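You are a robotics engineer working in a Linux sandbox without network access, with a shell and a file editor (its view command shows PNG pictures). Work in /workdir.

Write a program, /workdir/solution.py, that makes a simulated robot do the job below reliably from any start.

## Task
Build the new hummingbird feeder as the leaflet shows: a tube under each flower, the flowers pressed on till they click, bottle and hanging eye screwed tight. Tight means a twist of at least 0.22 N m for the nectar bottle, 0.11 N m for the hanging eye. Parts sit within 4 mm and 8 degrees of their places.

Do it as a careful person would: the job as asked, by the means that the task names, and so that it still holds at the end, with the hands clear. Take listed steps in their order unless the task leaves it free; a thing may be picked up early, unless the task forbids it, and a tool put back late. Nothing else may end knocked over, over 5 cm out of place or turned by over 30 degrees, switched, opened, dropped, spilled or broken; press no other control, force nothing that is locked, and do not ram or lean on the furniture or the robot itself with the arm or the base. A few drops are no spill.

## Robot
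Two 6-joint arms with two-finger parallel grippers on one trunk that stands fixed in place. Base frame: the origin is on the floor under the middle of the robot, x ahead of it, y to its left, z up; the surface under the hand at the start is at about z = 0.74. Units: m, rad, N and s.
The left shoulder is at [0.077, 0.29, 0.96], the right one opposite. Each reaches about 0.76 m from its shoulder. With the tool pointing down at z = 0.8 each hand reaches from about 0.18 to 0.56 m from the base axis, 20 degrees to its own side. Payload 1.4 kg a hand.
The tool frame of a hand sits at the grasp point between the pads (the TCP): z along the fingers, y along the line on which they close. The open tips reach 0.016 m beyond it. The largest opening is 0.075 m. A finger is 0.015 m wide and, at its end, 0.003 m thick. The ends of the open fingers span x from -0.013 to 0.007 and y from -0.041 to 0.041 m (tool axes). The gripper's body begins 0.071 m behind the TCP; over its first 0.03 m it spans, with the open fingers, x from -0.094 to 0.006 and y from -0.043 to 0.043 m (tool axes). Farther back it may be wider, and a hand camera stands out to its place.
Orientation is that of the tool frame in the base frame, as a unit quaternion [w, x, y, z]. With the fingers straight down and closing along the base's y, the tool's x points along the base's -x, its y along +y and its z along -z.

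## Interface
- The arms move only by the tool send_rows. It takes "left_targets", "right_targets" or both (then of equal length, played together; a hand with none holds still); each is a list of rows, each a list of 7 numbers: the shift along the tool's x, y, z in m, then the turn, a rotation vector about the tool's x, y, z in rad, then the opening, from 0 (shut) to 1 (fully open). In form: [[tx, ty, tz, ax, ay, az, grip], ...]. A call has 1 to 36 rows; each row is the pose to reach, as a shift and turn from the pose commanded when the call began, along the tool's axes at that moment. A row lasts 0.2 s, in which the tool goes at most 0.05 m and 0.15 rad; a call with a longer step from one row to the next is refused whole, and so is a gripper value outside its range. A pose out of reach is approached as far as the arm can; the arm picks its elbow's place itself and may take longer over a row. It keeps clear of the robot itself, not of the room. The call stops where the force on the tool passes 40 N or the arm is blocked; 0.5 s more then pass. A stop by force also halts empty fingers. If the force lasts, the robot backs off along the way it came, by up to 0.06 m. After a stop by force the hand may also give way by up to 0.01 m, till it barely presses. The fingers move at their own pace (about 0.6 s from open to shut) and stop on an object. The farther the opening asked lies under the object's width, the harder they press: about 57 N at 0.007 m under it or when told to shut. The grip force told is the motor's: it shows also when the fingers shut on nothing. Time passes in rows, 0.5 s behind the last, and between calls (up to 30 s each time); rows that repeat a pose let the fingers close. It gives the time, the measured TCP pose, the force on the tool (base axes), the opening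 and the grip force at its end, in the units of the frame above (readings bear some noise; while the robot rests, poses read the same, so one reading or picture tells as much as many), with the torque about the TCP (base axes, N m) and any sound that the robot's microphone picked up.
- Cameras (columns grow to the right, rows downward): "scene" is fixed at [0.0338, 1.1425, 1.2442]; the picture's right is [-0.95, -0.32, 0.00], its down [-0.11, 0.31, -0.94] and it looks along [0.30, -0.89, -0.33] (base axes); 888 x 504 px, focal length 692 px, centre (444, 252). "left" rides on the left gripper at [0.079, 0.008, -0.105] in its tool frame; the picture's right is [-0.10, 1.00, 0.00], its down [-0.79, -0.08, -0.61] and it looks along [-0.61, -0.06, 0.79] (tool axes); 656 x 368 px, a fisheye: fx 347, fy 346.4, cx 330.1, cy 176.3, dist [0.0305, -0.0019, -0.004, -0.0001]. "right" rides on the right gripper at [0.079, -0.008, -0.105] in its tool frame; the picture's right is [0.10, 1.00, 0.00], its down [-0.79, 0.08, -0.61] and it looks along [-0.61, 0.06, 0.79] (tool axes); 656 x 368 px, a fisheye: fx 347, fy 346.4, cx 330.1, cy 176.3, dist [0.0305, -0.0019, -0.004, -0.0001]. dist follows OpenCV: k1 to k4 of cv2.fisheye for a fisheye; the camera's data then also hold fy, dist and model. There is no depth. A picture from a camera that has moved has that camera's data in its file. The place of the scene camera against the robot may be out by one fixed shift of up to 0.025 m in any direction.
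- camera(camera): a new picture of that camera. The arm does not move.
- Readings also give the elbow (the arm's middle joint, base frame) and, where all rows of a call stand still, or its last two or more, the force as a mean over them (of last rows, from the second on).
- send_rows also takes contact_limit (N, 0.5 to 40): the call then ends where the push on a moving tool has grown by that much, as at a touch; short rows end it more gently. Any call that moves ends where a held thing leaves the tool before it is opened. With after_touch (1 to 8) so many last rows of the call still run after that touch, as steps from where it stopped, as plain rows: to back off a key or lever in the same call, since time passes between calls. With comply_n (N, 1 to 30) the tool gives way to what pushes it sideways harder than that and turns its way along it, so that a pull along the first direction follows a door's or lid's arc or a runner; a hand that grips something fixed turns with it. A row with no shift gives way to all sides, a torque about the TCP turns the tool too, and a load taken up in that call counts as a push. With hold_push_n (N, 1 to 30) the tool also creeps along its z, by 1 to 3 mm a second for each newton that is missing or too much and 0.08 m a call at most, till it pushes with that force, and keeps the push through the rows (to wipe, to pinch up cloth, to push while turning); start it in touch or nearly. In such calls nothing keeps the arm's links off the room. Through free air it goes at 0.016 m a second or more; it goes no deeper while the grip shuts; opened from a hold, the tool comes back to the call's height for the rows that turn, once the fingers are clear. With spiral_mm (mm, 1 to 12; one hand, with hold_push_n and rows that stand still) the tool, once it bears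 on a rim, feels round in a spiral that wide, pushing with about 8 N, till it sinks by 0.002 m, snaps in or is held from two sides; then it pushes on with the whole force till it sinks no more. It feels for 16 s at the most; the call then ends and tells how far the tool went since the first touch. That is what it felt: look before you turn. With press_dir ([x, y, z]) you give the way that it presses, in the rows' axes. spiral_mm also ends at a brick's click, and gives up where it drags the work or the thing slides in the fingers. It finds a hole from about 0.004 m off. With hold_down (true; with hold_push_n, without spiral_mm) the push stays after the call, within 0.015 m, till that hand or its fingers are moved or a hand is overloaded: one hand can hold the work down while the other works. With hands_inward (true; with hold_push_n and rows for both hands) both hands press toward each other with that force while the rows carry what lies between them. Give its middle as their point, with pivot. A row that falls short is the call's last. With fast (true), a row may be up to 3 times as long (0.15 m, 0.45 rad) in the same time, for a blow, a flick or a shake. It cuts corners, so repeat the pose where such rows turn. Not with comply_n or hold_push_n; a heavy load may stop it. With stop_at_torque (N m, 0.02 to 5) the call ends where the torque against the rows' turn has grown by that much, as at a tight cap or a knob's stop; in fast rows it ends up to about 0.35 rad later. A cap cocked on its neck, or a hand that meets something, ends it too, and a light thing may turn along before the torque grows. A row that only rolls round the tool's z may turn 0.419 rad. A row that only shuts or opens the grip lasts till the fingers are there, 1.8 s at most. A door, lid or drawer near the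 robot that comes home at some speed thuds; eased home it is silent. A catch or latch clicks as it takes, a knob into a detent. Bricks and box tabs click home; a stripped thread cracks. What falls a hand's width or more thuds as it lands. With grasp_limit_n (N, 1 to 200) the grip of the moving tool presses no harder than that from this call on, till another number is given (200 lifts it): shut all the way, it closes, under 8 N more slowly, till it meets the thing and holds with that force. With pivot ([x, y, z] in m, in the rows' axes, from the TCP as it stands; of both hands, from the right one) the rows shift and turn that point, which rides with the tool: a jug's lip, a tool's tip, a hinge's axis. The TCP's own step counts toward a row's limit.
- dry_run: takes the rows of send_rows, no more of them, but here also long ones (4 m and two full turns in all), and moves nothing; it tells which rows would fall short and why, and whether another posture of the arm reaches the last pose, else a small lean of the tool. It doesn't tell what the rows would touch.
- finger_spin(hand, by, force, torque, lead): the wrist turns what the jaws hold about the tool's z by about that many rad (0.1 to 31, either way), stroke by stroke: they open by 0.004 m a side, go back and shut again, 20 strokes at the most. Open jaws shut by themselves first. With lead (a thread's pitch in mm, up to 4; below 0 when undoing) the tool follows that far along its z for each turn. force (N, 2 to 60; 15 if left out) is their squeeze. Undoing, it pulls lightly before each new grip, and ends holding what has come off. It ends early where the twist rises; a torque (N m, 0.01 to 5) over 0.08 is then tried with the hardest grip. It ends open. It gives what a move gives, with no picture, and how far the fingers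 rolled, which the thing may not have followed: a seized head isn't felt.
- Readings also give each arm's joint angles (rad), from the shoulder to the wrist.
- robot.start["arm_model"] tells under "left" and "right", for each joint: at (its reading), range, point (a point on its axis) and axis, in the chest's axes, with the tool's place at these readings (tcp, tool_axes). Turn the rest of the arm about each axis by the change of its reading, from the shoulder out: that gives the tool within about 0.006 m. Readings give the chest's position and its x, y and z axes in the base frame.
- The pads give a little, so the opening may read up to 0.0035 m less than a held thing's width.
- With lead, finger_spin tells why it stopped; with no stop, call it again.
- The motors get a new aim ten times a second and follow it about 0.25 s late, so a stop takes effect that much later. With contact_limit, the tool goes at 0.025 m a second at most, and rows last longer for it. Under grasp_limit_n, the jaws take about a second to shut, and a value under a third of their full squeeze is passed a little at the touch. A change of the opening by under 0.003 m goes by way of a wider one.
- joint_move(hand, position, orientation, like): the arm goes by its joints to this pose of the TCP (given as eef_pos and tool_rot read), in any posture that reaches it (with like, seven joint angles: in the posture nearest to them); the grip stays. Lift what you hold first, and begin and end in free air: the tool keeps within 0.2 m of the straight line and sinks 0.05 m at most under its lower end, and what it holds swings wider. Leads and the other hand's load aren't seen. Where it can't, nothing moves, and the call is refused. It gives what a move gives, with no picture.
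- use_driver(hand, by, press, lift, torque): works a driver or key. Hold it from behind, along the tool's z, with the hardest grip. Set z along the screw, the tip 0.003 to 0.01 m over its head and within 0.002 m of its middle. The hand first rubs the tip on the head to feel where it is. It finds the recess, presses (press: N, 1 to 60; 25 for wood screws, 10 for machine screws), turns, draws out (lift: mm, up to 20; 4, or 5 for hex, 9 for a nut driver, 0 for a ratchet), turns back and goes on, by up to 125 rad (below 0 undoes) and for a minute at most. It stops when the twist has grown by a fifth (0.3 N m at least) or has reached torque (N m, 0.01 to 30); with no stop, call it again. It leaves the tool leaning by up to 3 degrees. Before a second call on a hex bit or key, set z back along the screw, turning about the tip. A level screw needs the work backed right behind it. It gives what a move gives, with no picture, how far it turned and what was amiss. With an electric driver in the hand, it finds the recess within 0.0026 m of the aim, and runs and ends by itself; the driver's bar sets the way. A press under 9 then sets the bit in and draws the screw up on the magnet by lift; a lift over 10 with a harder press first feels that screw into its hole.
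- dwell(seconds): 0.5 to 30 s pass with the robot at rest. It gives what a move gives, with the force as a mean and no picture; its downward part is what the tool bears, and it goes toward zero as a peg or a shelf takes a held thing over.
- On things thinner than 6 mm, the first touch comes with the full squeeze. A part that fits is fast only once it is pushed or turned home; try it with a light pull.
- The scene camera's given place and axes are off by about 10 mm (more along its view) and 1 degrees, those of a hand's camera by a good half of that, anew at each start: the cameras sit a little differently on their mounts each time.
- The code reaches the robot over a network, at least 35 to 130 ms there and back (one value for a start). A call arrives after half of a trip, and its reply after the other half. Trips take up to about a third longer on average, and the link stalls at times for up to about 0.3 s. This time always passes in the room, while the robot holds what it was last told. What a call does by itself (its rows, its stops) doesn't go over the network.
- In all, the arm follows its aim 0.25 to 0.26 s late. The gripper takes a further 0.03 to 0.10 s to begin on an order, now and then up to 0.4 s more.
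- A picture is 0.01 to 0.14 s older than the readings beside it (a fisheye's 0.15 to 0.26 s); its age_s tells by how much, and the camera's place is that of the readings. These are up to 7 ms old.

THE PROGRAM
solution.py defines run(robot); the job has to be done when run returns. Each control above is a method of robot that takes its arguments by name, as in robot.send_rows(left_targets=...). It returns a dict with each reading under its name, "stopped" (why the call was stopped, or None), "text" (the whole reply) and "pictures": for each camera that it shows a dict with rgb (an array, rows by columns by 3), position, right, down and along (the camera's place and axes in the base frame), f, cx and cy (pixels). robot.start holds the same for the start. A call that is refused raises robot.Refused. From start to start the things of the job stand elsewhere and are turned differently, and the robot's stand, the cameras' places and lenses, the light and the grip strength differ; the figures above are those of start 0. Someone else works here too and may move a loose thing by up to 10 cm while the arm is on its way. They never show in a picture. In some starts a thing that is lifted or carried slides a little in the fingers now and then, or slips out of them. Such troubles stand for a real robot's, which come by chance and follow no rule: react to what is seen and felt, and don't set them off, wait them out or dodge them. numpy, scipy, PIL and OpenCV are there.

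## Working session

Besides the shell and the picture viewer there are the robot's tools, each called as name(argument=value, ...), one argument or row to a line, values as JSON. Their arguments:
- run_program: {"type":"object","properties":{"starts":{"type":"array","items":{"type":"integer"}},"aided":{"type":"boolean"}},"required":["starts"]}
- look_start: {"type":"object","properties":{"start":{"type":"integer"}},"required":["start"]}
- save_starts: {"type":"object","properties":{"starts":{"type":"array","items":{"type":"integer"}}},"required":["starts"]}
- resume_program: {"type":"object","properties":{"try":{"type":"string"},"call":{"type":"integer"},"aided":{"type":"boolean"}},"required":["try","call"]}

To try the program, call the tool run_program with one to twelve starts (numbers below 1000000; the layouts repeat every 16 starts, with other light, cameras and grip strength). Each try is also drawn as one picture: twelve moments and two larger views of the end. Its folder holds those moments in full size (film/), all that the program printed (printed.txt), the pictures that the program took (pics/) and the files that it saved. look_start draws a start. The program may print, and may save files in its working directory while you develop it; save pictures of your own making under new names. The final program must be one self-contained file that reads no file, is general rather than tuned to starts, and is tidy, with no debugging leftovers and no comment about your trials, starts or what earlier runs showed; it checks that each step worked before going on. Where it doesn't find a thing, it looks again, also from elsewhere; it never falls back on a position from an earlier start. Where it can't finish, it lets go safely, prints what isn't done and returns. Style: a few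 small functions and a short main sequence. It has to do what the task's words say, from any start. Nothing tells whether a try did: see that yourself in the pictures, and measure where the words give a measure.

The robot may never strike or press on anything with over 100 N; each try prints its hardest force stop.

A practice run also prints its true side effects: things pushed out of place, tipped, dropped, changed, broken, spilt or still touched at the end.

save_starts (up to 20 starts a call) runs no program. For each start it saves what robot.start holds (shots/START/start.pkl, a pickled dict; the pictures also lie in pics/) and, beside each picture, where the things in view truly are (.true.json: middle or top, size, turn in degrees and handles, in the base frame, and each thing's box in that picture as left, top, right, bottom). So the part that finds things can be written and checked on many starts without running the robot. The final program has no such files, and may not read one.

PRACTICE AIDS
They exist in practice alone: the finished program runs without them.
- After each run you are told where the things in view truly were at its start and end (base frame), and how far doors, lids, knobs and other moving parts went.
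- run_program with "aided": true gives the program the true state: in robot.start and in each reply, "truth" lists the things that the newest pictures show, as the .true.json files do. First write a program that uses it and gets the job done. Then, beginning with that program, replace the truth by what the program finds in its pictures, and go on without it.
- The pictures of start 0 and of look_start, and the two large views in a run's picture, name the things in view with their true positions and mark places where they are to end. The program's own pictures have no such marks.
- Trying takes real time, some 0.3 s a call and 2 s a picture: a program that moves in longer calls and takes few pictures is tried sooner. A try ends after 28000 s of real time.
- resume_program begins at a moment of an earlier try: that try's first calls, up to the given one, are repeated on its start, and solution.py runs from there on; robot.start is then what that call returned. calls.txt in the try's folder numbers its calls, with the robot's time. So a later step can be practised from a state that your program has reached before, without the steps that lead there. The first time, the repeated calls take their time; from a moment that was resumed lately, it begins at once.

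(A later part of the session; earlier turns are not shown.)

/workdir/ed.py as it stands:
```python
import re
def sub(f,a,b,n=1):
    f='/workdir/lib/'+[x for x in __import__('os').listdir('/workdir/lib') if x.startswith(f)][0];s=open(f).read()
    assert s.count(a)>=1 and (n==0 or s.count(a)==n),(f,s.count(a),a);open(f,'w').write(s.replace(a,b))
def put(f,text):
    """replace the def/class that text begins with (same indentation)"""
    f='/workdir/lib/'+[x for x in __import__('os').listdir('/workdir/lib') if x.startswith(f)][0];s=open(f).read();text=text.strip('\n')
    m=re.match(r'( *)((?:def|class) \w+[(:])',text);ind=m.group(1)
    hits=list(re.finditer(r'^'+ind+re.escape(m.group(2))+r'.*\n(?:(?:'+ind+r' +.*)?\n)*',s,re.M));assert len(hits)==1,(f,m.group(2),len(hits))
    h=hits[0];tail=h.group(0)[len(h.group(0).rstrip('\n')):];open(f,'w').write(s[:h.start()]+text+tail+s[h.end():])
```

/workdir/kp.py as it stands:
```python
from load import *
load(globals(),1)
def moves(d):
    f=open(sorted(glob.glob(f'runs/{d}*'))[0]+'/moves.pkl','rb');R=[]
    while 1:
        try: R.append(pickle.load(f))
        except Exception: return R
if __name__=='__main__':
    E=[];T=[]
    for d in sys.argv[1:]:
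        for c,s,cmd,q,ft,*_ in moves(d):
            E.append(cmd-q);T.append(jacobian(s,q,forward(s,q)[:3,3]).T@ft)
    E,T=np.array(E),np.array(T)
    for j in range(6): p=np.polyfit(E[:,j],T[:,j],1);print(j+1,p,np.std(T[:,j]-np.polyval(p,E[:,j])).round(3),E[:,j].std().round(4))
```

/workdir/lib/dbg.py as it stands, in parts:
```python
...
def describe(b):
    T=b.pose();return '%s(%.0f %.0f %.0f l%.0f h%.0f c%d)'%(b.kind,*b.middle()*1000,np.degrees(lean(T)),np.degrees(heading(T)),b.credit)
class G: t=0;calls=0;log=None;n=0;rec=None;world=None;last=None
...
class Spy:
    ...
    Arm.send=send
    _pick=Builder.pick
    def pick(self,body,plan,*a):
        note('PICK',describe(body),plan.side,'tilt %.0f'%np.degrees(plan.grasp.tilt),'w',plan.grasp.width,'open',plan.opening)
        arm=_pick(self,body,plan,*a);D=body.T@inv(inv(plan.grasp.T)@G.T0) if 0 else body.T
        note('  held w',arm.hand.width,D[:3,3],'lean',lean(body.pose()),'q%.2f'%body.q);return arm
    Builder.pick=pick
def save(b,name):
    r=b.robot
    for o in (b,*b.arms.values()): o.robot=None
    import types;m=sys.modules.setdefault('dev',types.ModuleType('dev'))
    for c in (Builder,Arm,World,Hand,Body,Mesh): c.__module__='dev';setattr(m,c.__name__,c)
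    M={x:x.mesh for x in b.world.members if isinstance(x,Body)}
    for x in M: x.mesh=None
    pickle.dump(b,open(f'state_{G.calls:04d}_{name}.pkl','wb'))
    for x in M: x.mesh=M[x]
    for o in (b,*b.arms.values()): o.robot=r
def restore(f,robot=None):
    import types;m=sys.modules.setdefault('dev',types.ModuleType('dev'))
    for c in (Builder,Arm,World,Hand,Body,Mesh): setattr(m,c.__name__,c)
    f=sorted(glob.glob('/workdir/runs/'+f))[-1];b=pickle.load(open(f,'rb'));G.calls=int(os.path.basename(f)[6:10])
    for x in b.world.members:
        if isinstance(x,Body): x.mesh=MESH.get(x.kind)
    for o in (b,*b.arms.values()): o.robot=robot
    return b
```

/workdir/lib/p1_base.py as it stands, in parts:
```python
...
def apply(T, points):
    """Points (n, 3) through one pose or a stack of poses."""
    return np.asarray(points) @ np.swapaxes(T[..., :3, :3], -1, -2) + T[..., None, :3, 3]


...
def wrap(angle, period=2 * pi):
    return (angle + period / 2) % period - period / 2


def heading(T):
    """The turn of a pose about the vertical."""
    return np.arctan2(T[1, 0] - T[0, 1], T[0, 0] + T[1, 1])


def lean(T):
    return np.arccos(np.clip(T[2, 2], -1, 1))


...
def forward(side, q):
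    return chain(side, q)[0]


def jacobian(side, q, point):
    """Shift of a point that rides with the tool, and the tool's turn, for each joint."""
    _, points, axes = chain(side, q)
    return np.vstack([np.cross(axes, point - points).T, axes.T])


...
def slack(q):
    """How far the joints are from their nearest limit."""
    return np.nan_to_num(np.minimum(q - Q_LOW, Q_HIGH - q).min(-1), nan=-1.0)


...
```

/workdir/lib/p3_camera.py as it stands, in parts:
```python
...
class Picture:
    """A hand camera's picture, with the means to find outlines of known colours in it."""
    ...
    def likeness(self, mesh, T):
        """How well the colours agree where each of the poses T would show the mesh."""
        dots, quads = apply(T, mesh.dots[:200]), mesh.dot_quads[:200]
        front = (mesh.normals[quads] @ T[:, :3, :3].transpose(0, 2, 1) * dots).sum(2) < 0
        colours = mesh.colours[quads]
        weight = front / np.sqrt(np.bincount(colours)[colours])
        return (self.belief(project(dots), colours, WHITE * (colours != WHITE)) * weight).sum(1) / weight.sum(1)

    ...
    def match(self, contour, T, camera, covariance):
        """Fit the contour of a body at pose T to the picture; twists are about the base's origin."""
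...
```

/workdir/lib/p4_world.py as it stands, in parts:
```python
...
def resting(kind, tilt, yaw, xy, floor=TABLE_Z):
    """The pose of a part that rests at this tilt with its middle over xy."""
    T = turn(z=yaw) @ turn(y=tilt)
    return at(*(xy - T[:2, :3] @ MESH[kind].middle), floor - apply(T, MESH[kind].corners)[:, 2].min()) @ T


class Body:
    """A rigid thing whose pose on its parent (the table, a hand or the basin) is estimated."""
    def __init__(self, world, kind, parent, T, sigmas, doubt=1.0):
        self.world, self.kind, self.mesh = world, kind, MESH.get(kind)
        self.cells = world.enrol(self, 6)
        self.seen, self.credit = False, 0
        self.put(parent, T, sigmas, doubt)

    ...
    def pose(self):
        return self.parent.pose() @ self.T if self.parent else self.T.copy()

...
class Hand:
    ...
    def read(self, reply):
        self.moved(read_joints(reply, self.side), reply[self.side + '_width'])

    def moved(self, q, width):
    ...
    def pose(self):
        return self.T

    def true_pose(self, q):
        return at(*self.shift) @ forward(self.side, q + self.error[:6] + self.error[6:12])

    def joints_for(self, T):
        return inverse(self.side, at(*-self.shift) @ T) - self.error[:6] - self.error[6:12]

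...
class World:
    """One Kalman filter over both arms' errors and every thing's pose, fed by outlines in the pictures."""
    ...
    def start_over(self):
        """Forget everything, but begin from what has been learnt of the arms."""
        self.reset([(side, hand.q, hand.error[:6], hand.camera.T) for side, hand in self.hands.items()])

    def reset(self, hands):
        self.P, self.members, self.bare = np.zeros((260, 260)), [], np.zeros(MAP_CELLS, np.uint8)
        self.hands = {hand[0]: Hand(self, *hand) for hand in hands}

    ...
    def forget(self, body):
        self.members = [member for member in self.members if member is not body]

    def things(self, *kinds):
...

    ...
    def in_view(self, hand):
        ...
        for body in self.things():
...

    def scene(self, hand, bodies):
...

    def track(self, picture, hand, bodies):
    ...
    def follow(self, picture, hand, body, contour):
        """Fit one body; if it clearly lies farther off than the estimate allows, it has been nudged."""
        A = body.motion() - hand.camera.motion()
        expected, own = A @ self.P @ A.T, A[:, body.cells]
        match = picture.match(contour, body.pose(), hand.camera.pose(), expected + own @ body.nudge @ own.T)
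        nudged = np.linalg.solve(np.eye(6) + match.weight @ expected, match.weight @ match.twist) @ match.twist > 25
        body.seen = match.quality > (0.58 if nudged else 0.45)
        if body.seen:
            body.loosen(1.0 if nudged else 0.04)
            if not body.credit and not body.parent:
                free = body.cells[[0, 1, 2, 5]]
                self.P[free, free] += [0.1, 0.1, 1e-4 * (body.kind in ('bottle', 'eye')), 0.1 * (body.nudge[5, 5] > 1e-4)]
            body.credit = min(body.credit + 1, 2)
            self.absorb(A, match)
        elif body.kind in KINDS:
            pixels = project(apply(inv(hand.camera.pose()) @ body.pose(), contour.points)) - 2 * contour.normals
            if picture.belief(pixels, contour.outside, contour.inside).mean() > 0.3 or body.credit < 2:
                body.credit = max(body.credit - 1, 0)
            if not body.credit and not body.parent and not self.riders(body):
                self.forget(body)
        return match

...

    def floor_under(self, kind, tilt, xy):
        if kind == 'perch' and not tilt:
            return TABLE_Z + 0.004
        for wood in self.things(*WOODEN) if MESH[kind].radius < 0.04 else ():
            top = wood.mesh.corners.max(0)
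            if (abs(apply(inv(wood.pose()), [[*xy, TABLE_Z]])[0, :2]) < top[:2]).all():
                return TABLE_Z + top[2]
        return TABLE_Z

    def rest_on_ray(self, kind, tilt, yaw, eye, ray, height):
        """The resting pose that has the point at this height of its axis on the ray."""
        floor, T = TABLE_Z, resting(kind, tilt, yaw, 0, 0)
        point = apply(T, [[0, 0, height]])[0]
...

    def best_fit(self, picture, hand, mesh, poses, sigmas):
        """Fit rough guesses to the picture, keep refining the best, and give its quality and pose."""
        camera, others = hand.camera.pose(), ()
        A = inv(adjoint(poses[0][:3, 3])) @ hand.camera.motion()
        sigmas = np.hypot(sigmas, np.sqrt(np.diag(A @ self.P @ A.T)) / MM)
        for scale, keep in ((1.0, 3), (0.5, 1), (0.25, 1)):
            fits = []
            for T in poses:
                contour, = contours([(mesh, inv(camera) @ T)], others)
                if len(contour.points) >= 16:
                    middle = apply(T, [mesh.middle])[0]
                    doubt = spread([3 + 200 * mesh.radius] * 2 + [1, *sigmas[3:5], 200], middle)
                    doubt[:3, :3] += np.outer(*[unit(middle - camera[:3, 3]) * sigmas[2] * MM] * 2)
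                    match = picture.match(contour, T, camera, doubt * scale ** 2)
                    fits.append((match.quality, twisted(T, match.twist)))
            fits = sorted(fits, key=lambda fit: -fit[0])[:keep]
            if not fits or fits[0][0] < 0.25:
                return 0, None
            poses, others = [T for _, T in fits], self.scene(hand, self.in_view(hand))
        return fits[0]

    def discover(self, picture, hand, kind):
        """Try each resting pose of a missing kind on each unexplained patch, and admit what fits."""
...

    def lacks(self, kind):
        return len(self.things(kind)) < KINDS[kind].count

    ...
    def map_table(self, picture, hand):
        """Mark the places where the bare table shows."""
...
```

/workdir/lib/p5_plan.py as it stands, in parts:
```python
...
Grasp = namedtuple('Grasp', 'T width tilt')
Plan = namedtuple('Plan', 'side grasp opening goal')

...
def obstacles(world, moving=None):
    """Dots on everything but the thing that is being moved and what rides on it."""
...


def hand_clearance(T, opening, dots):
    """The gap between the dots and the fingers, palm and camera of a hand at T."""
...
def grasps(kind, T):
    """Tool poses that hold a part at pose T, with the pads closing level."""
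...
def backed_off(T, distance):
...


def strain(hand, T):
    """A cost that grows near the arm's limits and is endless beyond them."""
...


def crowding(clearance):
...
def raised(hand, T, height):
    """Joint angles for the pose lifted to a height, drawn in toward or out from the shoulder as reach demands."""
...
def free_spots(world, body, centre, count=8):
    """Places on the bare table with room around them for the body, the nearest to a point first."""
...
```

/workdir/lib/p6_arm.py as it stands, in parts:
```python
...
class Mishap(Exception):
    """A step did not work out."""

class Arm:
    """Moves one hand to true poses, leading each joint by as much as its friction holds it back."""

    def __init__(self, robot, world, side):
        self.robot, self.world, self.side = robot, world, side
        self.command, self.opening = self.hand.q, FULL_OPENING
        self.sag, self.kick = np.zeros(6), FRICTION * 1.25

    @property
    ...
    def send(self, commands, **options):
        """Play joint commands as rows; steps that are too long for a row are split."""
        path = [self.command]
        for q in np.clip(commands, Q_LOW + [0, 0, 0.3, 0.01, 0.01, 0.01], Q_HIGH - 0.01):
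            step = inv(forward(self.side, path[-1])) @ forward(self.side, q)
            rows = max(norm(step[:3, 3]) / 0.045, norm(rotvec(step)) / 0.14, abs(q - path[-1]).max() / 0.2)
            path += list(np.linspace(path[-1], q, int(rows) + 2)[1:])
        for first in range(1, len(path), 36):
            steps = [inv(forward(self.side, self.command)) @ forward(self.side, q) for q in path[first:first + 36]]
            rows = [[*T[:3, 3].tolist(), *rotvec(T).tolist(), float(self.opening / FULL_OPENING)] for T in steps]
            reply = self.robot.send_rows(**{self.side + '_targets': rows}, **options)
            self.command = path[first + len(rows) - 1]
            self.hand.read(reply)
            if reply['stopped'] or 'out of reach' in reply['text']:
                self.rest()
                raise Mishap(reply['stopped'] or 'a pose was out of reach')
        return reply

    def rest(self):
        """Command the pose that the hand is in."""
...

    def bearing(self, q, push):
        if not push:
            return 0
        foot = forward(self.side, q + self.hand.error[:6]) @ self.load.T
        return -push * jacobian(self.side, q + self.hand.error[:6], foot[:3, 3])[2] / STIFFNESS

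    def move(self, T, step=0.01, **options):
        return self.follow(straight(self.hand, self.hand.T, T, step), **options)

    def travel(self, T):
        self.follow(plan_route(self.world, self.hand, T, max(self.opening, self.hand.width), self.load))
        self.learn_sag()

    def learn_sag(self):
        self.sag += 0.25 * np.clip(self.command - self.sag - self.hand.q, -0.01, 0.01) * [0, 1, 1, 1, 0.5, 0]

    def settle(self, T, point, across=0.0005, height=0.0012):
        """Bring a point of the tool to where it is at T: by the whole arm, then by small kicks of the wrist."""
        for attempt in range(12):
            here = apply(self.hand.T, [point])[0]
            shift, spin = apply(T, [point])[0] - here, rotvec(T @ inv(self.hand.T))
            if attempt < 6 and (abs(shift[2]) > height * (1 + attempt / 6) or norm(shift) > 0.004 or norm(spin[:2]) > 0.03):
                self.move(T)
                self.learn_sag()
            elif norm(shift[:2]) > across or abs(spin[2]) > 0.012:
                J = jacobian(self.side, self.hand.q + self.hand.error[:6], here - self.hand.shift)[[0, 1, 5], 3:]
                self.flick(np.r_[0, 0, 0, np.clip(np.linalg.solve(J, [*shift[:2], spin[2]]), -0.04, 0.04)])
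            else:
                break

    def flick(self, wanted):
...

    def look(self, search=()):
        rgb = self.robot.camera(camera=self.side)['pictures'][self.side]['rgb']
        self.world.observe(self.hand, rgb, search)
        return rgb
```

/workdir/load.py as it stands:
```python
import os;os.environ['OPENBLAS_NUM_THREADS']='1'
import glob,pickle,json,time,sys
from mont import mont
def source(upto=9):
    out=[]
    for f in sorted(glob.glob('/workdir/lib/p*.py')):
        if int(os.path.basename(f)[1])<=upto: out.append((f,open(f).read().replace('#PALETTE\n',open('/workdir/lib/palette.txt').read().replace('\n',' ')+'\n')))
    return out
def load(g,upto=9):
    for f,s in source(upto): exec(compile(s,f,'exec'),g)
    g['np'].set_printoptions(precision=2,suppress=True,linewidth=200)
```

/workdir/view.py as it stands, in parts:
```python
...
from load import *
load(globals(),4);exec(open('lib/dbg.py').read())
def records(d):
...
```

```bash
cd /workdir
python3 - <<'E'
from ed import *
# ---- world
put('p4','''
    def observe(self, hand, picture, search=()):
        """Correct the estimate by a picture; also look in it for missing things of the kinds in search."""
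        self.track(picture, hand, hand.parts[:2])
        for body in self.things():
            body.seen = False
        self.track(picture, hand, [body for body in self.in_view(hand) if body.kind in KINDS])
        if search:
            for kind in search:
                self.discover(picture, hand, kind)
            self.map_table(picture, hand)
''')
put('p4','''
    def floor_under(self, kind, tilt, xy):
        if kind == 'perch' and not tilt:
            return TABLE_Z + 0.004
        for other in self.things('cover') + self.things('basin', *WOODEN) if MESH[kind].radius < 0.04 else ():
            top, (x, y, z) = other.mesh.corners.max(0), apply(inv(other.pose()), [[*xy, 0]])[0]
            if other.kind in WOODEN and abs(x) < top[0] and abs(y) < top[1]:
                return TABLE_Z + top[2]
            if other.kind not in WOODEN and np.hypot(x, y) < 0.075:
                return other.pose()[2, 3] + 0.004
        return TABLE_Z
''')
sub('p4',"top, (x, y, z) = other.mesh.corners.max(0), apply(inv(other.pose()), [[*xy, 0]])[0]","top, (x, y, _) = other.mesh.corners.max(0), apply(inv(other.pose()), [[*xy, TABLE_Z]])[0]")
sub('p4',"def best_fit(self, picture, hand, mesh, poses, sigmas):","def best_fit(self, picture, hand, mesh, poses, sigmas, gone=()):")
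sub('p4',"poses, others = [T for _, T in fits], self.scene(hand, self.in_view(hand))","poses, others = [T for _, T in fits], self.scene(hand, [body for body in self.in_view(hand) if body not in gone])")
sub('p4','''    def lacks(self''','''    def relocate(self, picture, hand, basin):
        """Look for a basin that has been moved, with all that it carries, around where it was."""
        riders, steps = self.riders(basin), np.arange(-0.12, 0.121, 0.01)
        top = next((body for body in riders if body.kind == 'cover'), basin)
        poses = np.array([at(x, y) @ top.pose() for x, y in product(steps, steps)])
        guess = poses[picture.likeness(top.mesh, inv(hand.camera.pose()) @ poses).argmax()]
        poses = [guess @ turn(z=yaw) for yaw in np.linspace(-0.5, 0.5, 5)]
        quality, T = self.best_fit(picture, hand, top.mesh, poses, STANDING, [basin] + riders)
        if quality > 0.6:
            yaw = heading(basin.T) + wrap(heading(T) - heading(guess), 2 * pi / 5)
            basin.put(None, at(*T[:2, 3], TABLE_Z) @ turn(z=yaw), STANDING)
            basin.credit = 0
            self.track(picture, hand, [basin] + riders)

    def probe(self, picture, hand, kind, parent, T):
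        """Admit a part if the picture clearly shows one at this pose."""
        body = Body(self, kind, parent, inv(parent.pose()) @ T, SEATED)
        self.track(picture, hand, [body])
        if body.quality < 0.65:
            self.forget(body)

    def lacks(self''')
sub('p4',"self.seen, self.credit = False, 0","self.seen, self.quality, self.credit, self.fast = False, 0.0, 0, False")
sub('p4',"body.seen = match.quality > (0.58 if nudged else 0.45)","body.quality, body.seen = match.quality, match.quality > (0.58 if nudged else 0.45)")
sub('p4',"np.zeros((260, 260))","np.zeros((280, 280))")
sub('p1','''def lean(T):''','''def upright(T):
    return at(*T[:3, 3]) @ turn(z=heading(T))


def lean(T):''')
# ---- planning
sub('p5',"Plan = namedtuple('Plan', 'side grasp opening goal')","Plan = namedtuple('Plan', 'cost body side grasp opening goal')")
put('p5','''
def plan_transfer(world, body, start, goals, dots):
    """The easiest arm, grasp and goal (by its index) for moving a part from a pose to one of the goals."""
    options = list(grasps(body.kind, start))
    if not options or not len(goals):
        return None
    picks, best, limit = np.array([grasp.T for grasp in options]), None, np.inf
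    for hand in world.hands.values():
        cost = strain(hand, picks) + 0.1 * strain(hand, np.array([backed_off(T, 0.045) for T in picks]))
        cost += [(grasp.tilt - 0.15) ** 2 + 10 * grasp.width for grasp in options]
        for k in np.argsort(cost):
            if cost[k] >= limit:
                break
            width, places = options[k].width, goals @ inv(start) @ picks[k]
            total = cost[k] + strain(hand, places) + 0.1 * strain(hand, at(z=0.04) @ places)
            total += (np.arctan2(-places[:, 2, 0], -places[:, 2, 2]) - 0.15) ** 2
            if total.min() < limit:
                tight, opening = min((crowding(hand_clearance(picks[k], opening, dots)) + 2e-4 / (opening - width) ** 2, opening)
                                     for opening in np.minimum(width + np.array([0.009, 0.014, 0.022]), FULL_OPENING))
                for g in np.argsort(total)[:30]:
                    if total[g] + tight < limit:
                        full = total[g] + tight + crowding(hand_clearance(at(z=0.004) @ places[g], width + 0.008, dots) + 0.003)
                        if full < limit:
                            best, limit = Plan(full, body, hand.side, options[k], opening, g), full
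    return best


def cheapest(plans):
    return min(filter(None, plans), key=lambda plan: plan.cost, default=None)


def table_poses(world, body, centre):
    """Poses in which the part could rest on free places near a point."""
    tilts = [tilt for tilt in KINDS[body.kind].tilts if tilt == 0 or 1.25 < tilt < 2]
    return np.array([resting(body.kind, tilt, yaw, spot)
                     for spot, tilt, yaw in product(free_spots(world, body, centre), tilts, ALL_ROUND[::2])])


def plan_relay(world, body, stops, goals, dots):
    """The transfer to one of the stops from which the part gets to a goal most easily."""
    plans = []
    for k, stop in enumerate(stops):
        first = plan_transfer(world, body, body.pose(), stop[None], dots)
        second = first and plan_transfer(world, body, stop, goals, dots)
        if second:
            wobbly = body.kind in ('tube', 'perch') and lean(stop) < 0.5 < lean(body.pose())
            plans.append(first._replace(cost=first.cost + second.cost + 5 * wobbly, goal=k))
        if len(plans) > 11:
            break
    return cheapest(plans)


def turned_about(axis, T, angles):
    """The pose T turned clockwise about the vertical through a point, by each of the angles."""
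    return np.array([at(*axis) @ turn(z=-angle) @ at(*-axis) for angle in angles]) @ T


def sweep(hand, axis, T):
    """How far a hand at T can turn clockwise about the vertical through a point, up to half a turn."""
    angles = np.linspace(0, 3.1, 32)
    return angles[max(np.cumprod(strain(hand, turned_about(axis, T, angles)) < 0.8).sum() - 1, 0)]


def plan_stroke(world, body):
    """The arm and grasp with which a part on its thread can be turned farthest."""
    plans, axis = [], body.pose()[:3, 3]
    for hand, grasp in product(world.hands.values(), grasps(body.kind, upright(body.pose()))):
        if 0.1 < grasp.tilt < 0.8 and strain(hand, grasp.T) < 0.8 and strain(hand, backed_off(grasp.T, 0.02)) < np.inf:
            cost = 2 * abs(grasp.tilt - 0.24) + 10 * grasp.width + 3 * norm((hand.T - grasp.T)[:3, 3]) - sweep(hand, axis, grasp.T)
            plans.append(Plan(cost, body, hand.side, grasp, max(grasp.width, 0.028) + 0.019, 0))
    return cheapest(plans)
''')
# ---- arm
sub('p6',"self.sag, self.kick = np.zeros(6), FRICTION * 1.25","self.sag, self.kick, self.heard = np.zeros(6), FRICTION * 1.25, ''")
sub('p6','''            if reply['stopped'] or 'out of reach' in reply['text']:
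                self.rest()
''','''            self.heard += str(reply.get('heard', ''))
            if reply['stopped'] or 'out of reach' in reply['text']:
                self.rest()
                if options:
                    break
''')
put('p6','''
    def look(self, search=()):
        picture = Picture(self.robot.camera(camera=self.side)['pictures'][self.side]['rgb'])
        self.world.observe(self.hand, picture, search)
        return picture
''')
put('p6','''
    def grip(self, opening):
        self.opening = min(opening, FULL_OPENING)
        self.send([self.command] * 2)
''')
E
cat > lib/p7_job.py <<'E'
# ---------------------------------------------------------------- building

# In the leaflet's order: on what each part sits and where, how deep it goes in, and the push (N) that sets it home.
Place = namedtuple('Place', 'host seats depth push')
PLACES = {
    'cover': Place('basin', [at(z=0.028)], 0.037, 3),
    'tube': Place('cover', [T @ at(0.05, 0, -0.017) for T in FIVE], 0.02, 2),
    'flower': Place('tube', [at(z=0.0235)], 0.0085, 8),
    'perch': Place('basin', [T @ at(0.1039, 0, 0.006) for T in FIVE], 0.0145, 3),
    'ring': Place('basin', [at(z=0.05)], 0.015, 2),
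    'bottle': Place('basin', [at(z=0.0605)], 0.0045, 3),
    'moat': Place('bottle', [at(z=0.1)], 0.0345, 2),
    'eye': Place('bottle', [at(z=0.131)], 0.0035, 2),
}
# The twist (N m) to be read at the wrist, with a margin for the joints' friction, and how far the thread draws the part in.
THREADS = {'bottle': (0.5, 0.006), 'eye': (0.32, 0.003)}
Seat = namedtuple('Seat', 'host T')

# Poses of the right hand from which the table is looked over: x, y, z, turn and tilt.
PARK = (0.27, -0.48, 0.97, 0.9, 0)
VIEWS = [(0.30, -0.18, 0.96, 1.4, 0), (0.42, -0.14, 0.97, 0.3, 0.2), (0.36, -0.24, 0.96, -1.2, 0), (0.43, -0.36, 0.97, 0, 0.2)]
WORKPLACE = np.array([0.35, 0.0])
PADS = np.array([0, 0, 0.009])


def view_pose(side, x, y, z, yaw, tilt):
    sign = 1 if side == 'right' else -1
    return at(x, y * sign, z) @ turn(z=yaw * sign) @ turn(y=-tilt) @ DOWN


def seat_pose(seat, height=0.0):
    return upright(seat.host.pose() @ seat.T @ at(z=height))


def offset(body, seat):
    return (body.pose() - seat_pose(seat))[:3, 3]


def sits(body, seat):
    x, y, z = offset(body, seat)
    return np.hypot(x, y) < 0.004 and -0.01 < z < 0.004 and lean(body.pose()) < 0.13


def shoulder_distance(xy):
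    return min(norm(xy - shoulder[:2]) for shoulder in SHOULDER.values())


class Builder:
    def __init__(self, robot):
        self.robot, self.world = robot, World(robot.start)
        self.arms = {side: Arm(robot, self.world, side) for side in SHOULDER}
        self.last_place = WORKPLACE

    @property
    def basin(self):
        return self.world.things('basin')[0]

    def loose(self, *kinds):
        return [body for body in self.world.things(*kinds) if not body.parent]

    def fitted(self, kind):
        return [body for body in self.world.things(kind) if isinstance(body.parent, Body)]

    def seats(self, kind):
        place = PLACES[kind]
        return [Seat(host, T) for host in ([self.basin] if place.host == 'basin' else self.fitted(place.host)) for T in place.seats]

    def open_seats(self, kind):
        return [seat for seat in self.seats(kind) if all(norm(offset(body, seat)[:2]) > 0.02 for body in self.fitted(kind))]

    def missing(self, kind):
        return KINDS[kind].count - sum(body.fast for body in self.fitted(kind))

    # ------------------------------------------------------------ looking

    def park(self, arm):
        T = view_pose(arm.side, *PARK)
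        if norm((arm.hand.T - T)[:3, 3]) > 0.04:
            arm.travel(T)

    def use(self, side):
        """The arm of that side, with the other one out of its way."""
        for arm in self.arms.values():
            if arm.side != side:
                self.park(arm)
        return self.arms[side]

    def survey(self):
        """Look over the table; the arms' offsets are found from its large things first, then everything is."""
        large = ('basin', 'cover', 'ring')
        shots = [(side, arm.hand.q, arm.hand.width, Picture(self.robot.start['pictures'][side]['rgb']))
                 for side, arm in self.arms.items()]
        for side, _, _, picture in shots * 2:
            self.world.observe(self.world.hands[side], picture, large)
        for side, view in [('right', PARK), *product(['left'], VIEWS + [PARK]), *product(['right'], VIEWS[::-1])]:
            arm = self.arms[side]
            arm.opening = 0.008
            with suppress(Mishap):
                arm.travel(view_pose(side, *view))
            shots.append((side, arm.hand.q, arm.hand.width, arm.look(large)))
        self.world.start_over()
        for side, q, width, picture in shots:
            self.world.hands[side].moved(q, width)
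            self.world.observe(self.world.hands[side], picture, KINDS)

    def views_of(self, xy):
        """Bring the nearer hand to one view of a place after another."""
        arm = self.use('left' if xy[1] > 0 else 'right')
        bearing = np.arctan2(*(xy - SHOULDER[arm.side][:2])[::-1])
        for yaw in (0, 1.1, -1.1):
            q = raised(arm.hand, at(*xy, 0.95) @ turn(z=bearing + yaw) @ at(x=-0.07) @ DOWN, 0.95)
            if slack(q) > 0.03 and hand_clearance(arm.hand.true_pose(q), 0.008, obstacles(self.world)) > 0.015:
                arm.opening = 0.008
                arm.travel(arm.hand.true_pose(q))
                yield arm

    def find(self, kind):
        """Make sure that a loose thing of the kind is known: look near the last place of work, then all over."""
        places = np.array([self.last_place, *product((0.27, 0.45, 0.62), (-0.48, -0.16, 0.16, 0.48))])
        views = (arm for xy in sorted(places, key=lambda xy: norm(xy - self.last_place)) for arm in self.views_of(xy))
        while not self.loose(kind):
            arm = next(views, None)
            if not arm:
                raise Hopeless(f'no {kind} is to be seen')
            arm.look(KINDS)

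    def inspect(self, kind):
        """See where the basin is now, and which seats for this kind of part are filled."""
        if not self.world.things('basin'):
            return
        for arm in self.views_of(self.basin.T[:2, 3]):
            picture = arm.look()
            if not self.basin.seen:
                self.world.relocate(picture, arm.hand, self.basin)
            if self.basin.seen:
                for seat in self.open_seats(kind):
                    self.world.probe(picture, arm.hand, kind, self.basin, seat_pose(seat))
                self.world.discover(picture, arm.hand, kind)
        for body in self.fitted(kind):
            if not body.credit:
                self.world.forget(body)

    def confirm(self, arm, body):
        """Look, and insist that the thing shows where it is thought to be."""
        picture = arm.look()
        if not body.seen and body.kind == 'basin':
            self.world.relocate(picture, arm.hand, body)
        if not body.seen:
            if not body.parent and not self.world.riders(body):
                self.world.forget(body)
                self.world.discover(picture, arm.hand, body.kind)
            raise Mishap(f'the {body.kind} does not show where it was')

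    # ------------------------------------------------------------ taking and leaving

    def grasp(self, arm, plan):
        """From nearby, steer the open fingers round the part by sight and shut them on it."""
        body, hold = plan.body, inv(plan.body.pose()) @ plan.grasp.T
        for distance, tolerance in ((0.02, 0.004), (0, 0.002), (0, 0.0013)):
            self.confirm(arm, body)
            arm.settle(backed_off(body.pose() @ hold, distance), PADS, tolerance, max(tolerance, 0.0015))
        arm.grip(plan.grasp.width + 0.005)
        arm.grip(0)
        if not -0.0045 < arm.hand.width - plan.grasp.width < 0.003:
            arm.grip(plan.opening)
            raise Mishap(f'the fingers missed the {body.kind}')
        body.put(arm.hand, inv(arm.hand.T) @ body.pose(), IN_HAND, 0.4, PADS)

    def pick(self, plan):
        arm, self.last_place = self.use(plan.side), plan.grasp.T[:2, 3]
        arm.opening = plan.opening
        arm.travel(backed_off(plan.grasp.T, 0.045))
        self.grasp(arm, plan)
        lift = {'basin': 0.01, 'perch': 0.025}.get(plan.body.kind, 0.018)
        arm.move(arm.hand.true_pose(raised(arm.hand, arm.hand.T, arm.hand.T[2, 3] + lift)), 0.005)
        self.confirm(arm, plan.body)
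        return arm

    def release(self, arm, parent, opening=0.0):
        """Stop pushing, open the fingers and draw them back."""
        body = arm.load
        arm.follow([arm.hand.q], hold=0)
        T = body.pose()
        arm.grip(max(arm.hand.width + 0.011, opening))
        if parent:
            body.put(parent, inv(parent.pose()) @ upright(T), SEATED)
        elif lean(T) < 0.5:
            body.put(None, resting(body.kind, 0, heading(T), T[:2, 3]), STANDING)
        else:
            body.put(None, T, FALLEN)
        arm.move(backed_off(arm.hand.T, 0.025), 0.006)

    def set_down(self, arm, T):
        body, self.last_place = arm.load, T[:2, 3]
        arm.travel(at(z=0.012) @ T @ inv(body.T))
        arm.look()
        arm.settle(at(z=0.004) @ T @ inv(body.T), PADS, 0.004, 0.003)
        arm.move(at(z=(T - body.pose())[2, 3] - 0.001) @ arm.hand.T, 0.002, push=1)
        self.release(arm, None)
        arm.look()

    def tidy_up(self):
        """After a mishap: draw the hands back, and put down what they still hold."""
        for arm in self.arms.values():
            body = arm.load
            if body:
                self.last_place = arm.hand.T[:2, 3]
                arm.grip(0)
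                if arm.hand.width < 0.002:
                    self.lose(body)
            if arm.hand.T[2, 3] < 0.93 or arm.load:
                arm.move(arm.hand.true_pose(raised(arm.hand, arm.hand.T, arm.hand.T[2, 3] + 0.04)), 0.006)
            if arm.load:
                stops = table_poses(self.world, body, (arm.hand.T[:2, 3] + MIDDLE[arm.side][:2]) / 2)
                self.set_down(arm, easiest_stop(self.world, arm.hand, body, stops))

    def lose(self, body):
        if body.kind == 'basin':
            body.put(None, resting('basin', 0, heading(body.pose()), body.pose()[:2, 3]), STANDING)
        else:
            self.world.forget(body)

    # ------------------------------------------------------------ fitting

    def aim(self, arm, seat, height, tolerance):
        """Hold the load's lower end at a height over its seat, going by what the camera shows of both."""
        body = arm.load
        for _ in range(5):
            self.confirm(arm, self.basin if PLACES[body.kind].host != 'bottle' else seat.host)
            if not body.seen:
                raise Mishap(f'the {body.kind} has shifted in the fingers')
            error = (seat_pose(seat, height) - body.pose())[:3, 3]
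            if norm(error[:2]) < 1.5 * tolerance and abs(error[2]) < 0.0012 + tolerance:
                break
            if norm(error[:2]) > 0.012:
                arm.travel(seat_pose(seat, height + 0.008) @ inv(body.T))
            else:
                arm.settle(seat_pose(seat, height) @ inv(body.T), body.T[:3, 3], tolerance, 0.0008 + tolerance)

    def insert(self, arm, seat):
        """Set the load into its seat; where it catches on the rim, stir it there under a light push."""
        body = arm.load
        _, _, depth, push = PLACES[body.kind]
        entry = max(depth - 0.006, 0)
        arm.travel(seat_pose(seat, depth + 0.018) @ inv(body.T))
        self.aim(arm, seat, depth + 0.006, 0.003)
        arm.heard = ''
        for _ in range(4):
            self.aim(arm, seat, depth + 0.002, 0.0005)
            for height, force in ((entry, 1), (0, push)):
                arm.move(seat_pose(seat, height) @ inv(body.T), 0.002 if height == entry else 0.004, push=force)
                note('  down', height, offset(body, seat))
                if offset(body, seat)[2] > height + 0.002:
                    arm.stir(force + 1)
                    note('  stirred', offset(body, seat))
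                if offset(body, seat)[2] > height + 0.0025:
                    break
            else:
                arm.look()
                note('  seen', offset(body, seat), lean(body.pose()), body.seen)
                if body.seen and sits(body, seat):
                    return
            arm.look()
            arm.move(at(z=depth + 0.004 - offset(body, seat)[2]) @ arm.hand.T, 0.004)
        raise Mishap(f'the {body.kind} did not go in')

    def click(self, arm):
        """Press the load on, harder each time, until it is heard to snap."""
        for push in (12, 18, 25):
            if 'snap' not in arm.heard:
                arm.move(at(z=-0.002) @ arm.hand.T, push=push)
        if 'snap' not in arm.heard:
            raise Mishap('the flower did not click')

    def fit(self, kind):
        """Carry one loose part to a seat, or else to a place on the table from which that can be done."""
        period = KINDS[kind].period if kind in ('cover', 'perch') else pi / 12
        seats = [Seat(host, T @ turn(z=yaw)) for host, T in self.open_seats(kind) for yaw in np.arange(0, 6.28, period)]
        if not seats:
            raise Hopeless(f'there is no seat for a {kind}')
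        self.find(kind)
        goals = np.array([seat_pose(seat) for seat in seats])
        plan = cheapest(plan_transfer(self.world, body, body.pose(), goals, obstacles(self.world, body)) for body in self.loose(kind))
        if not plan:
            return self.rearrange(kind, goals)
        arm, body, seat = self.pick(plan), plan.body, seats[plan.goal]
        self.insert(arm, seat)
        if kind == 'flower':
            self.click(arm)
        if kind in THREADS:
            return self.screw(arm)
        self.release(arm, self.basin)
        self.confirm(arm, body)
        note('  after', offset(body, seat), lean(body.pose()), 'q%.2f' % body.quality)
        body.fast = sits(body, seat) or kind == 'flower'

    def rearrange(self, kind, goals):
        for body in self.loose(kind):
            stops = table_poses(self.world, body, np.array([0.42, np.clip(body.T[1, 3], -0.18, 0.18)]))
            plan = plan_relay(self.world, body, stops, goals, obstacles(self.world, body))
            if plan:
                return self.set_down(self.pick(plan), stops[plan.goal])
        raise Hopeless(f'no hand can get at the {kind}')

    def screw(self, arm):
        """Turn the held part by one stroke; once it resists, go on in small steps until the twist is reached."""
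        body, (seat,) = arm.load, self.seats(arm.load.kind)
        twist, draw = THREADS[body.kind]
        axis = body.pose()[:3, 3]
        reply = arm.turn(axis, sweep(arm.hand, axis, arm.hand.T), push=4, stop_at_torque=0.4 * twist)
        note('  stroke', reply[arm.side + '_ft_torque'][2], offset(body, seat))
        for _ in range(12 if reply['stopped'] else 0):
            reply = arm.turn(axis, 0.02, push=10, twist=twist)
            note('  tighten', reply[arm.side + '_ft_torque'][2], heading(arm.hand.T @ DOWN), offset(body, seat))
            if reply[arm.side + '_ft_torque'][2] >= twist:
                body.fast = True
                break
        self.release(arm, self.basin, max(arm.hand.width, 0.028) + 0.019)
        self.confirm(arm, body)
        note('  after', offset(body, seat), lean(body.pose()), 'q%.2f' % body.quality)

    def finish(self, body):
        """Go on with a part that is on its seat but not yet home."""
        plan = plan_stroke(self.world, body)
        if not plan:
            raise Hopeless(f'no hand can get at the {body.kind}')
        arm = self.use(plan.side)
        arm.opening, start = plan.opening, backed_off(plan.grasp.T, 0.02)
        if norm((arm.hand.T - start)[:3, 3]) < 0.025:
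            arm.swing(start)
        else:
            arm.travel(start)
        self.grasp(arm, plan)
        self.screw(arm)

    def fetch_basin(self):
        """Bring the basin within easy reach, if it is not and there is room."""
        self.find('basin')
        basin = self.basin
        now = shoulder_distance(basin.T[:2, 3])
        spots = [xy for xy in free_spots(self.world, basin, WORKPLACE, 2) if shoulder_distance(xy) < now - 0.04 and abs(xy[1]) < 0.17]
        if now > 0.44 and spots:
            stop = resting('basin', 0, heading(basin.T), spots[0])
            plan = plan_transfer(self.world, basin, basin.T, stop[None], obstacles(self.world, basin))
            if plan:
                self.set_down(self.pick(plan), stop)

    def complete(self, kind):
        """Fit all parts of one kind, recovering from mishaps."""
        troubled = False
        for _ in range(KINDS[kind].count + 10 + 20 * (kind in THREADS)):
            try:
                if troubled:
                    self.tidy_up()
                    self.inspect(kind)
                    troubled = False
                if not self.missing(kind):
                    return
                checkpoint(self, kind)
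                begun = [body for body in self.fitted(kind) if not body.fast]
                if begun and kind in THREADS:
                    self.finish(begun[0])
                elif begun:
                    begun[0].fast = True
                    note('UNSURE', kind)
                else:
                    if not self.fitted(kind) and not self.fitted('ring'):
                        self.fetch_basin()
                    self.fit(kind)
            except Mishap as mishap:
                note('MISHAP', mishap)
                troubled = True
        raise Hopeless('it failed too often')


def build(builder, kinds):
    for kind in kinds:
        try:
            builder.complete(kind)
        except Hopeless as reason:
            note('HOPELESS', kind, reason)
    for arm in builder.arms.values():
        builder.park(arm)
    note('END missing', {kind: builder.missing(kind) for kind in PLACES if builder.missing(kind)})
E
python3 - <<'E'
from ed import *
sub('p6','''class Arm:''','''class Hopeless(Exception):
    """A step cannot be done at all."""


class Arm:''')
put('p6','''
    def follow(self, path, hold=2, relax=True, push=0.0, twist=0.0, **options):
        """Go along joint angles, while the load bears down with a push (N) and clockwise with a twist (N m)."""
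        if path is None or np.isnan(path).any():
            raise Mishap('there is no way to that pose')
        path = np.vstack([self.hand.q, path])
        lead, commands = np.zeros(6), []
        for before, q in zip(path, path[1:]):
            lead = np.clip(lead + (q - before) / 0.0015, -1, 1)
            commands.append(q + self.sag + lead * FRICTION + self.effort(q, push, twist) * (not relax))
        end = path[-1] + self.sag + self.effort(path[-1], push, twist)
        return self.send(commands + [end + lead * FRICTION] * hold + [end] * relax, **options)
''')
put('p6','''
    def bearing(self, q, push):
        """How far the command must lie beyond the joints for such a push and twist."""
        if not push:
            return 0
        q = q + self.hand.error[:6]
        foot = forward(self.side, q) @ (self.load.T if self.load else at(z=0.016))
        return -np.array([0, 0, push, 0, 0, twist]) @ jacobian(self.side, q, foot[:3, 3]) / STIFFNESS

    def turn(self, axis, angle, **options):
        angles = np.linspace(0, angle, int(angle / 0.1) + 2)[1:]
        return self.follow(self.hand.joints_for(turned_about(axis, self.hand.T, angles)), relax=False, **options)

    def swing(self, T):
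        """Turn the wrist to a pose nearby, while the fingertips keep to the straight way."""
        ends = self.hand.q, self.hand.joints_for(T)
        steps = int(abs(ends[1] - ends[0]).max() / 0.12) + 2
        poses = np.array([self.hand.true_pose(q) for q in np.linspace(*ends, steps)])
        poses[:, :3, 3] = np.linspace(self.hand.T[:3, 3], T[:3, 3], steps)
        self.follow(self.hand.joints_for(poses[1:]))

    def stir(self, push):
        """Lead the load's lower end round in a widening spiral with the wrist, while it bears down."""
        q = self.hand.q
        J = jacobian(self.side, q + self.hand.error[:6], self.load.pose()[:3, 3] - self.hand.shift)
        middle = q + self.sag + self.effort(q, push, 0) - np.sign(J[2]) * FRICTION * [0, 1, 0.5, 0, 0, 0]
        shares = np.linspace(0, 1, 32)
        swings = np.c_[np.cos(shares * 8 * pi), np.sin(shares * 8 * pi)] * (FRICTION[3:5] + shares[:, None] * [0.018, 0.03])
        self.send([*(middle + np.pad(swings, ((0, 0), (3, 1)))), middle, middle])
''')
sub('p6','def bearing(self, q, push):','def effort(self, q, push, twist):')
sub('p5','''def plan_relay(''','''def easiest_stop(world, hand, body, stops):
    """Of some poses on the table, the one in which the hand best puts down what it holds."""
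    dots = obstacles(world, body)
    return min(stops, key=lambda stop: strain(hand, stop @ inv(body.T)) + (stop @ inv(body.T))[2, 2] * 3
               + crowding(hand_clearance(stop @ inv(body.T), hand.width + 0.01, dots) + 0.004))


def plan_relay(''')
s=open('lib/dbg.py').read()
a=s.index("    _pick=Builder.pick");b=s.index("def save(")
s=s[:a]+'''    _pick=Builder.pick
    def pick(self,plan):
        body=plan.body;note('PICK',describe(body),plan.side,'tilt %.0f w%.0f o%.0f cost %.1f'%(np.degrees(plan.grasp.tilt),plan.grasp.width*1000,plan.opening*1000,plan.cost))
        arm=_pick(self,plan)
        note('  held w',arm.hand.width,body.T[:3,3],'q%.2f'%body.q);return arm
    Builder.pick=pick
def checkpoint(b,kind): save(b,kind)
def guarded(f):
    def run(robot):
        try: f(Spy(robot))
        except Exception:
            import traceback;note('CRASH',traceback.format_exc())
        note('cpu %.0f'%time.process_time())
    return run
'''+s[b:]
s=s.replace("if isinstance(x,Body): x.mesh=MESH.get(x.kind)","if isinstance(x,Body): x.mesh=MESH.get(x.kind);x.fast=getattr(x,'fast',bool(x.parent));x.quality=0")
open('lib/dbg.py','w').write(s)
E
cat > solution.py <<'E'
import sys;sys.path.insert(0,'/workdir')
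from load import *
load(globals());exec(open('/workdir/lib/dbg.py').read())
@guarded
def run(robot):
    b=restore('016*/state_*stroke6.pkl',robot)
    build(b,['moat','eye'])
E
cat > fake.py <<'E'
# offline logic test: ideal robot, everything seen where it is thought to be.  fake.py STATE kinds...
from load import *
load(globals());exec(open('lib/dbg.py').read())
os.makedirs('/tmp/fk',exist_ok=True);os.chdir('/tmp/fk');G.log=sys.stdout
def checkpoint(*a): pass
_note=note
def note(*a):
    if not a[0].startswith('  ') or os.environ.get('V'): _note(*a)
def send(self,C,**o):
    G.calls+=1;G.t=time.process_time();assert np.isfinite(C).all()
    n=sys._getframe(1);name=n.f_code.co_name;h=self.hand;q=h.q;w=self.opening;r={'stopped':None,self.side+'_ft_torque':[0,0,0]}
    if name=='follow':
        P=n.f_locals['path'];q=P[-1]
        if slack(P).min()<0: _note('limit',sys._getframe(2).f_code.co_name,sys._getframe(3).f_code.co_name)
        if n.f_locals['twist']: r[self.side+'_ft_torque'][2]=1
        if o:
            b=self.load;b.turned=getattr(b,'turned',0)+abs(P[-1,5]-P[0,5]);r['stopped']=b.turned>19 and 'torque'
    if name=='flick': q=q+n.f_locals['wanted']
    if w==0: w=G.w
    self.command=q;h.moved(q,w);self.heard+='snap';return r
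def look(self,search=()):
    for b in self.world.things(): b.seen=True;b.q=b.quality=1
_g=Builder.grasp
def grasp(self,arm,plan): G.w=plan.grasp.width;_g(self,arm,plan)
Arm.send,Arm.look,Builder.grasp=send,look,grasp
World.probe=World.discover=lambda *a:None
if __name__=='__main__':
    b=restore(sys.argv[1]);build(b,sys.argv[2:] or PLACES)
E
python3 fake.py '010*/*survey.pkl' | cut -c1-150; python3 fake.py '016*/*stroke6.pkl' moat eye
```

```text
Traceback (most recent call last):
  File "/workdir/fake.py", line 28, in <module>
    b=restore(sys.argv[1]);build(b,sys.argv[2:] or PLACES)
                           ~~~~~^^^^^^^^^^^^^^^^^^^^^^^^^^
  File "/workdir/lib/p7_job.py", line 379, in build
    builder.complete(kind)
    ~~~~~~~~~~~~~~~~^^^^^^
  File "/workdir/lib/p7_job.py", line 368, in complete
    self.fetch_basin()
    ~~~~~~~~~~~~~~~~^^
  File "/workdir/lib/p7_job.py", line 338, in fetch_basin
    self.find('basin')
    ~~~~~~~~~^^^^^^^^^
  File "/workdir/lib/p7_job.py", line 119, in find
    places = np.array([self.last_place, *product((0.27, 0.45, 0.62), (-0.48, -0.16, 0.16, 0.48))])
                       ^^^^^^^^^^^^^^^
AttributeError: 'Builder' object has no attribute 'last_place'
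Traceback (most recent call last):
  File "/workdir/fake.py", line 28, in <module>
    b=restore(sys.argv[1]);build(b,sys.argv[2:] or PLACES)
                           ~~~~~^^^^^^^^^^^^^^^^^^^^^^^^^^
  File "/workdir/lib/p7_job.py", line 379, in build
    builder.complete(kind)
    ~~~~~~~~~~~~~~~~^^^^^^
  File "/workdir/lib/p7_job.py", line 369, in complete
    self.fit(kind)
    ~~~~~~~~^^^^^^
  File "/workdir/lib/p7_job.py", line 281, in fit
    self.find(kind)
    ~~~~~~~~~^^^^^^
  File "/workdir/lib/p7_job.py", line 119, in find
    places = np.array([self.last_place, *product((0.27, 0.45, 0.62), (-0.48, -0.16, 0.16, 0.48))])
                       ^^^^^^^^^^^^^^^
AttributeError: 'Builder' object has no attribute 'last_place'
```

```bash
cd /workdir && python3 - <<'E'
from ed import *
sub('dbg',"    for o in (b,*b.arms.values()): o.robot=robot\n","    for o in (b,*b.arms.values()): o.robot=robot;o.heard='';o.last_place=getattr(o,'last_place',WORKPLACE)\n")
E
python3 fake.py '010*/*survey.pkl' | cut -c1-150; python3 fake.py '016*/*stroke6.pkl' moat eye
```

```text
20 t0 PICK cover(503 116 751 l0 h56 c2) left tilt 21 w38 o60 cost 1.5
35 t1 PICK tube(248 -74 756 l0 h0 c2) right tilt 0 w14 o36 cost 1.4
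50 t9 PICK tube(376 67 756 l0 h0 c2) right tilt 7 w14 o36 cost 1.5
64 t15 PICK tube(453 290 756 l0 h0 c2) left tilt 14 w14 o36 cost 1.7
79 t19 PICK tube(369 176 756 l0 h3 c2) left tilt 14 w14 o36 cost 1.7
93 t20 PICK tube(271 184 756 l0 h-2 c2) right tilt 0 w14 o36 cost 2.1
108 t21 PICK flower(443 -347 749 l0 h19 c2) right tilt 7 w30 o52 cost 1.4
122 t24 PICK flower(431 -534 749 l0 h21 c2) right tilt 7 w30 o52 cost 1.5
136 t26 PICK flower(380 -377 749 l0 h-20 c2) right tilt 7 w30 o52 cost 1.5
150 t27 PICK flower(236 -501 749 l0 h-6 c2) right tilt 0 w30 o52 cost 1.5
164 t28 PICK flower(561 -48 749 l0 h-3 c2) right tilt 28 w30 o52 cost 1.9
178 t28 PICK perch(300 -295 765 l0 h93 c2) right tilt 7 w8 o30 cost 0.5
192 t28 PICK perch(303 -341 765 l0 h93 c2) right tilt 7 w8 o30 cost 0.5
206 t28 PICK perch(306 -386 765 l0 h93 c2) right tilt 7 w8 o30 cost 0.5
220 t28 PICK perch(308 -432 765 l0 h93 c2) right tilt 7 w8 o30 cost 0.6
234 t28 PICK perch(310 -478 765 l0 h93 c2) right tilt 7 w8 o30 cost 0.7
248 t29 PICK ring(335 351 743 l0 h0 c2) left tilt 21 w36 o58 cost 1.8
263 t29 PICK bottle(576 -388 808 l0 h-3 c2) right tilt 21 w56 o75 cost 1.2
328 t30 PICK moat(705 155 753 l0 h2 c2) left tilt 49 w52 o74 cost 2.0
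343 t30 PICK eye(515 -462 760 l0 h58 c2) right tilt 14 w5 o27 cost 1.4
359 t30 limit move release
360 t30 limit swing finish
367 t30 limit move release
368 t30 limit swing finish
375 t30 limit move release
376 t30 limit swing finish
383 t30 limit move release
384 t30 limit swing finish
391 t30 limit move release
392 t30 limit swing finish
399 t30 limit move release
400 t31 limit swing finish
407 t31 limit move release
408 t31 limit swing finish
415 t31 limit move release
416 t31 limit swing finish
424 t31 limit move release
425 t31 limit travel park
425 t31 END missing {}
450 t0 PICK moat(705 152 753 l0 h2 c2) left tilt 49 w52 o74 cost 1.9
465 t1 PICK eye(514 -462 760 l0 h57 c2) right tilt 7 w5 o27 cost 1.3
482 t1 limit swing finish
489 t1 limit move release
490 t1 limit swing finish
497 t1 limit move release
498 t1 limit swing finish
506 t1 limit swing finish
521 t1 limit move release
522 t1 limit swing finish
530 t1 limit move release
531 t1 limit travel park
531 t1 END missing {'tube': 3, 'flower': 4, 'perch': 4}
```

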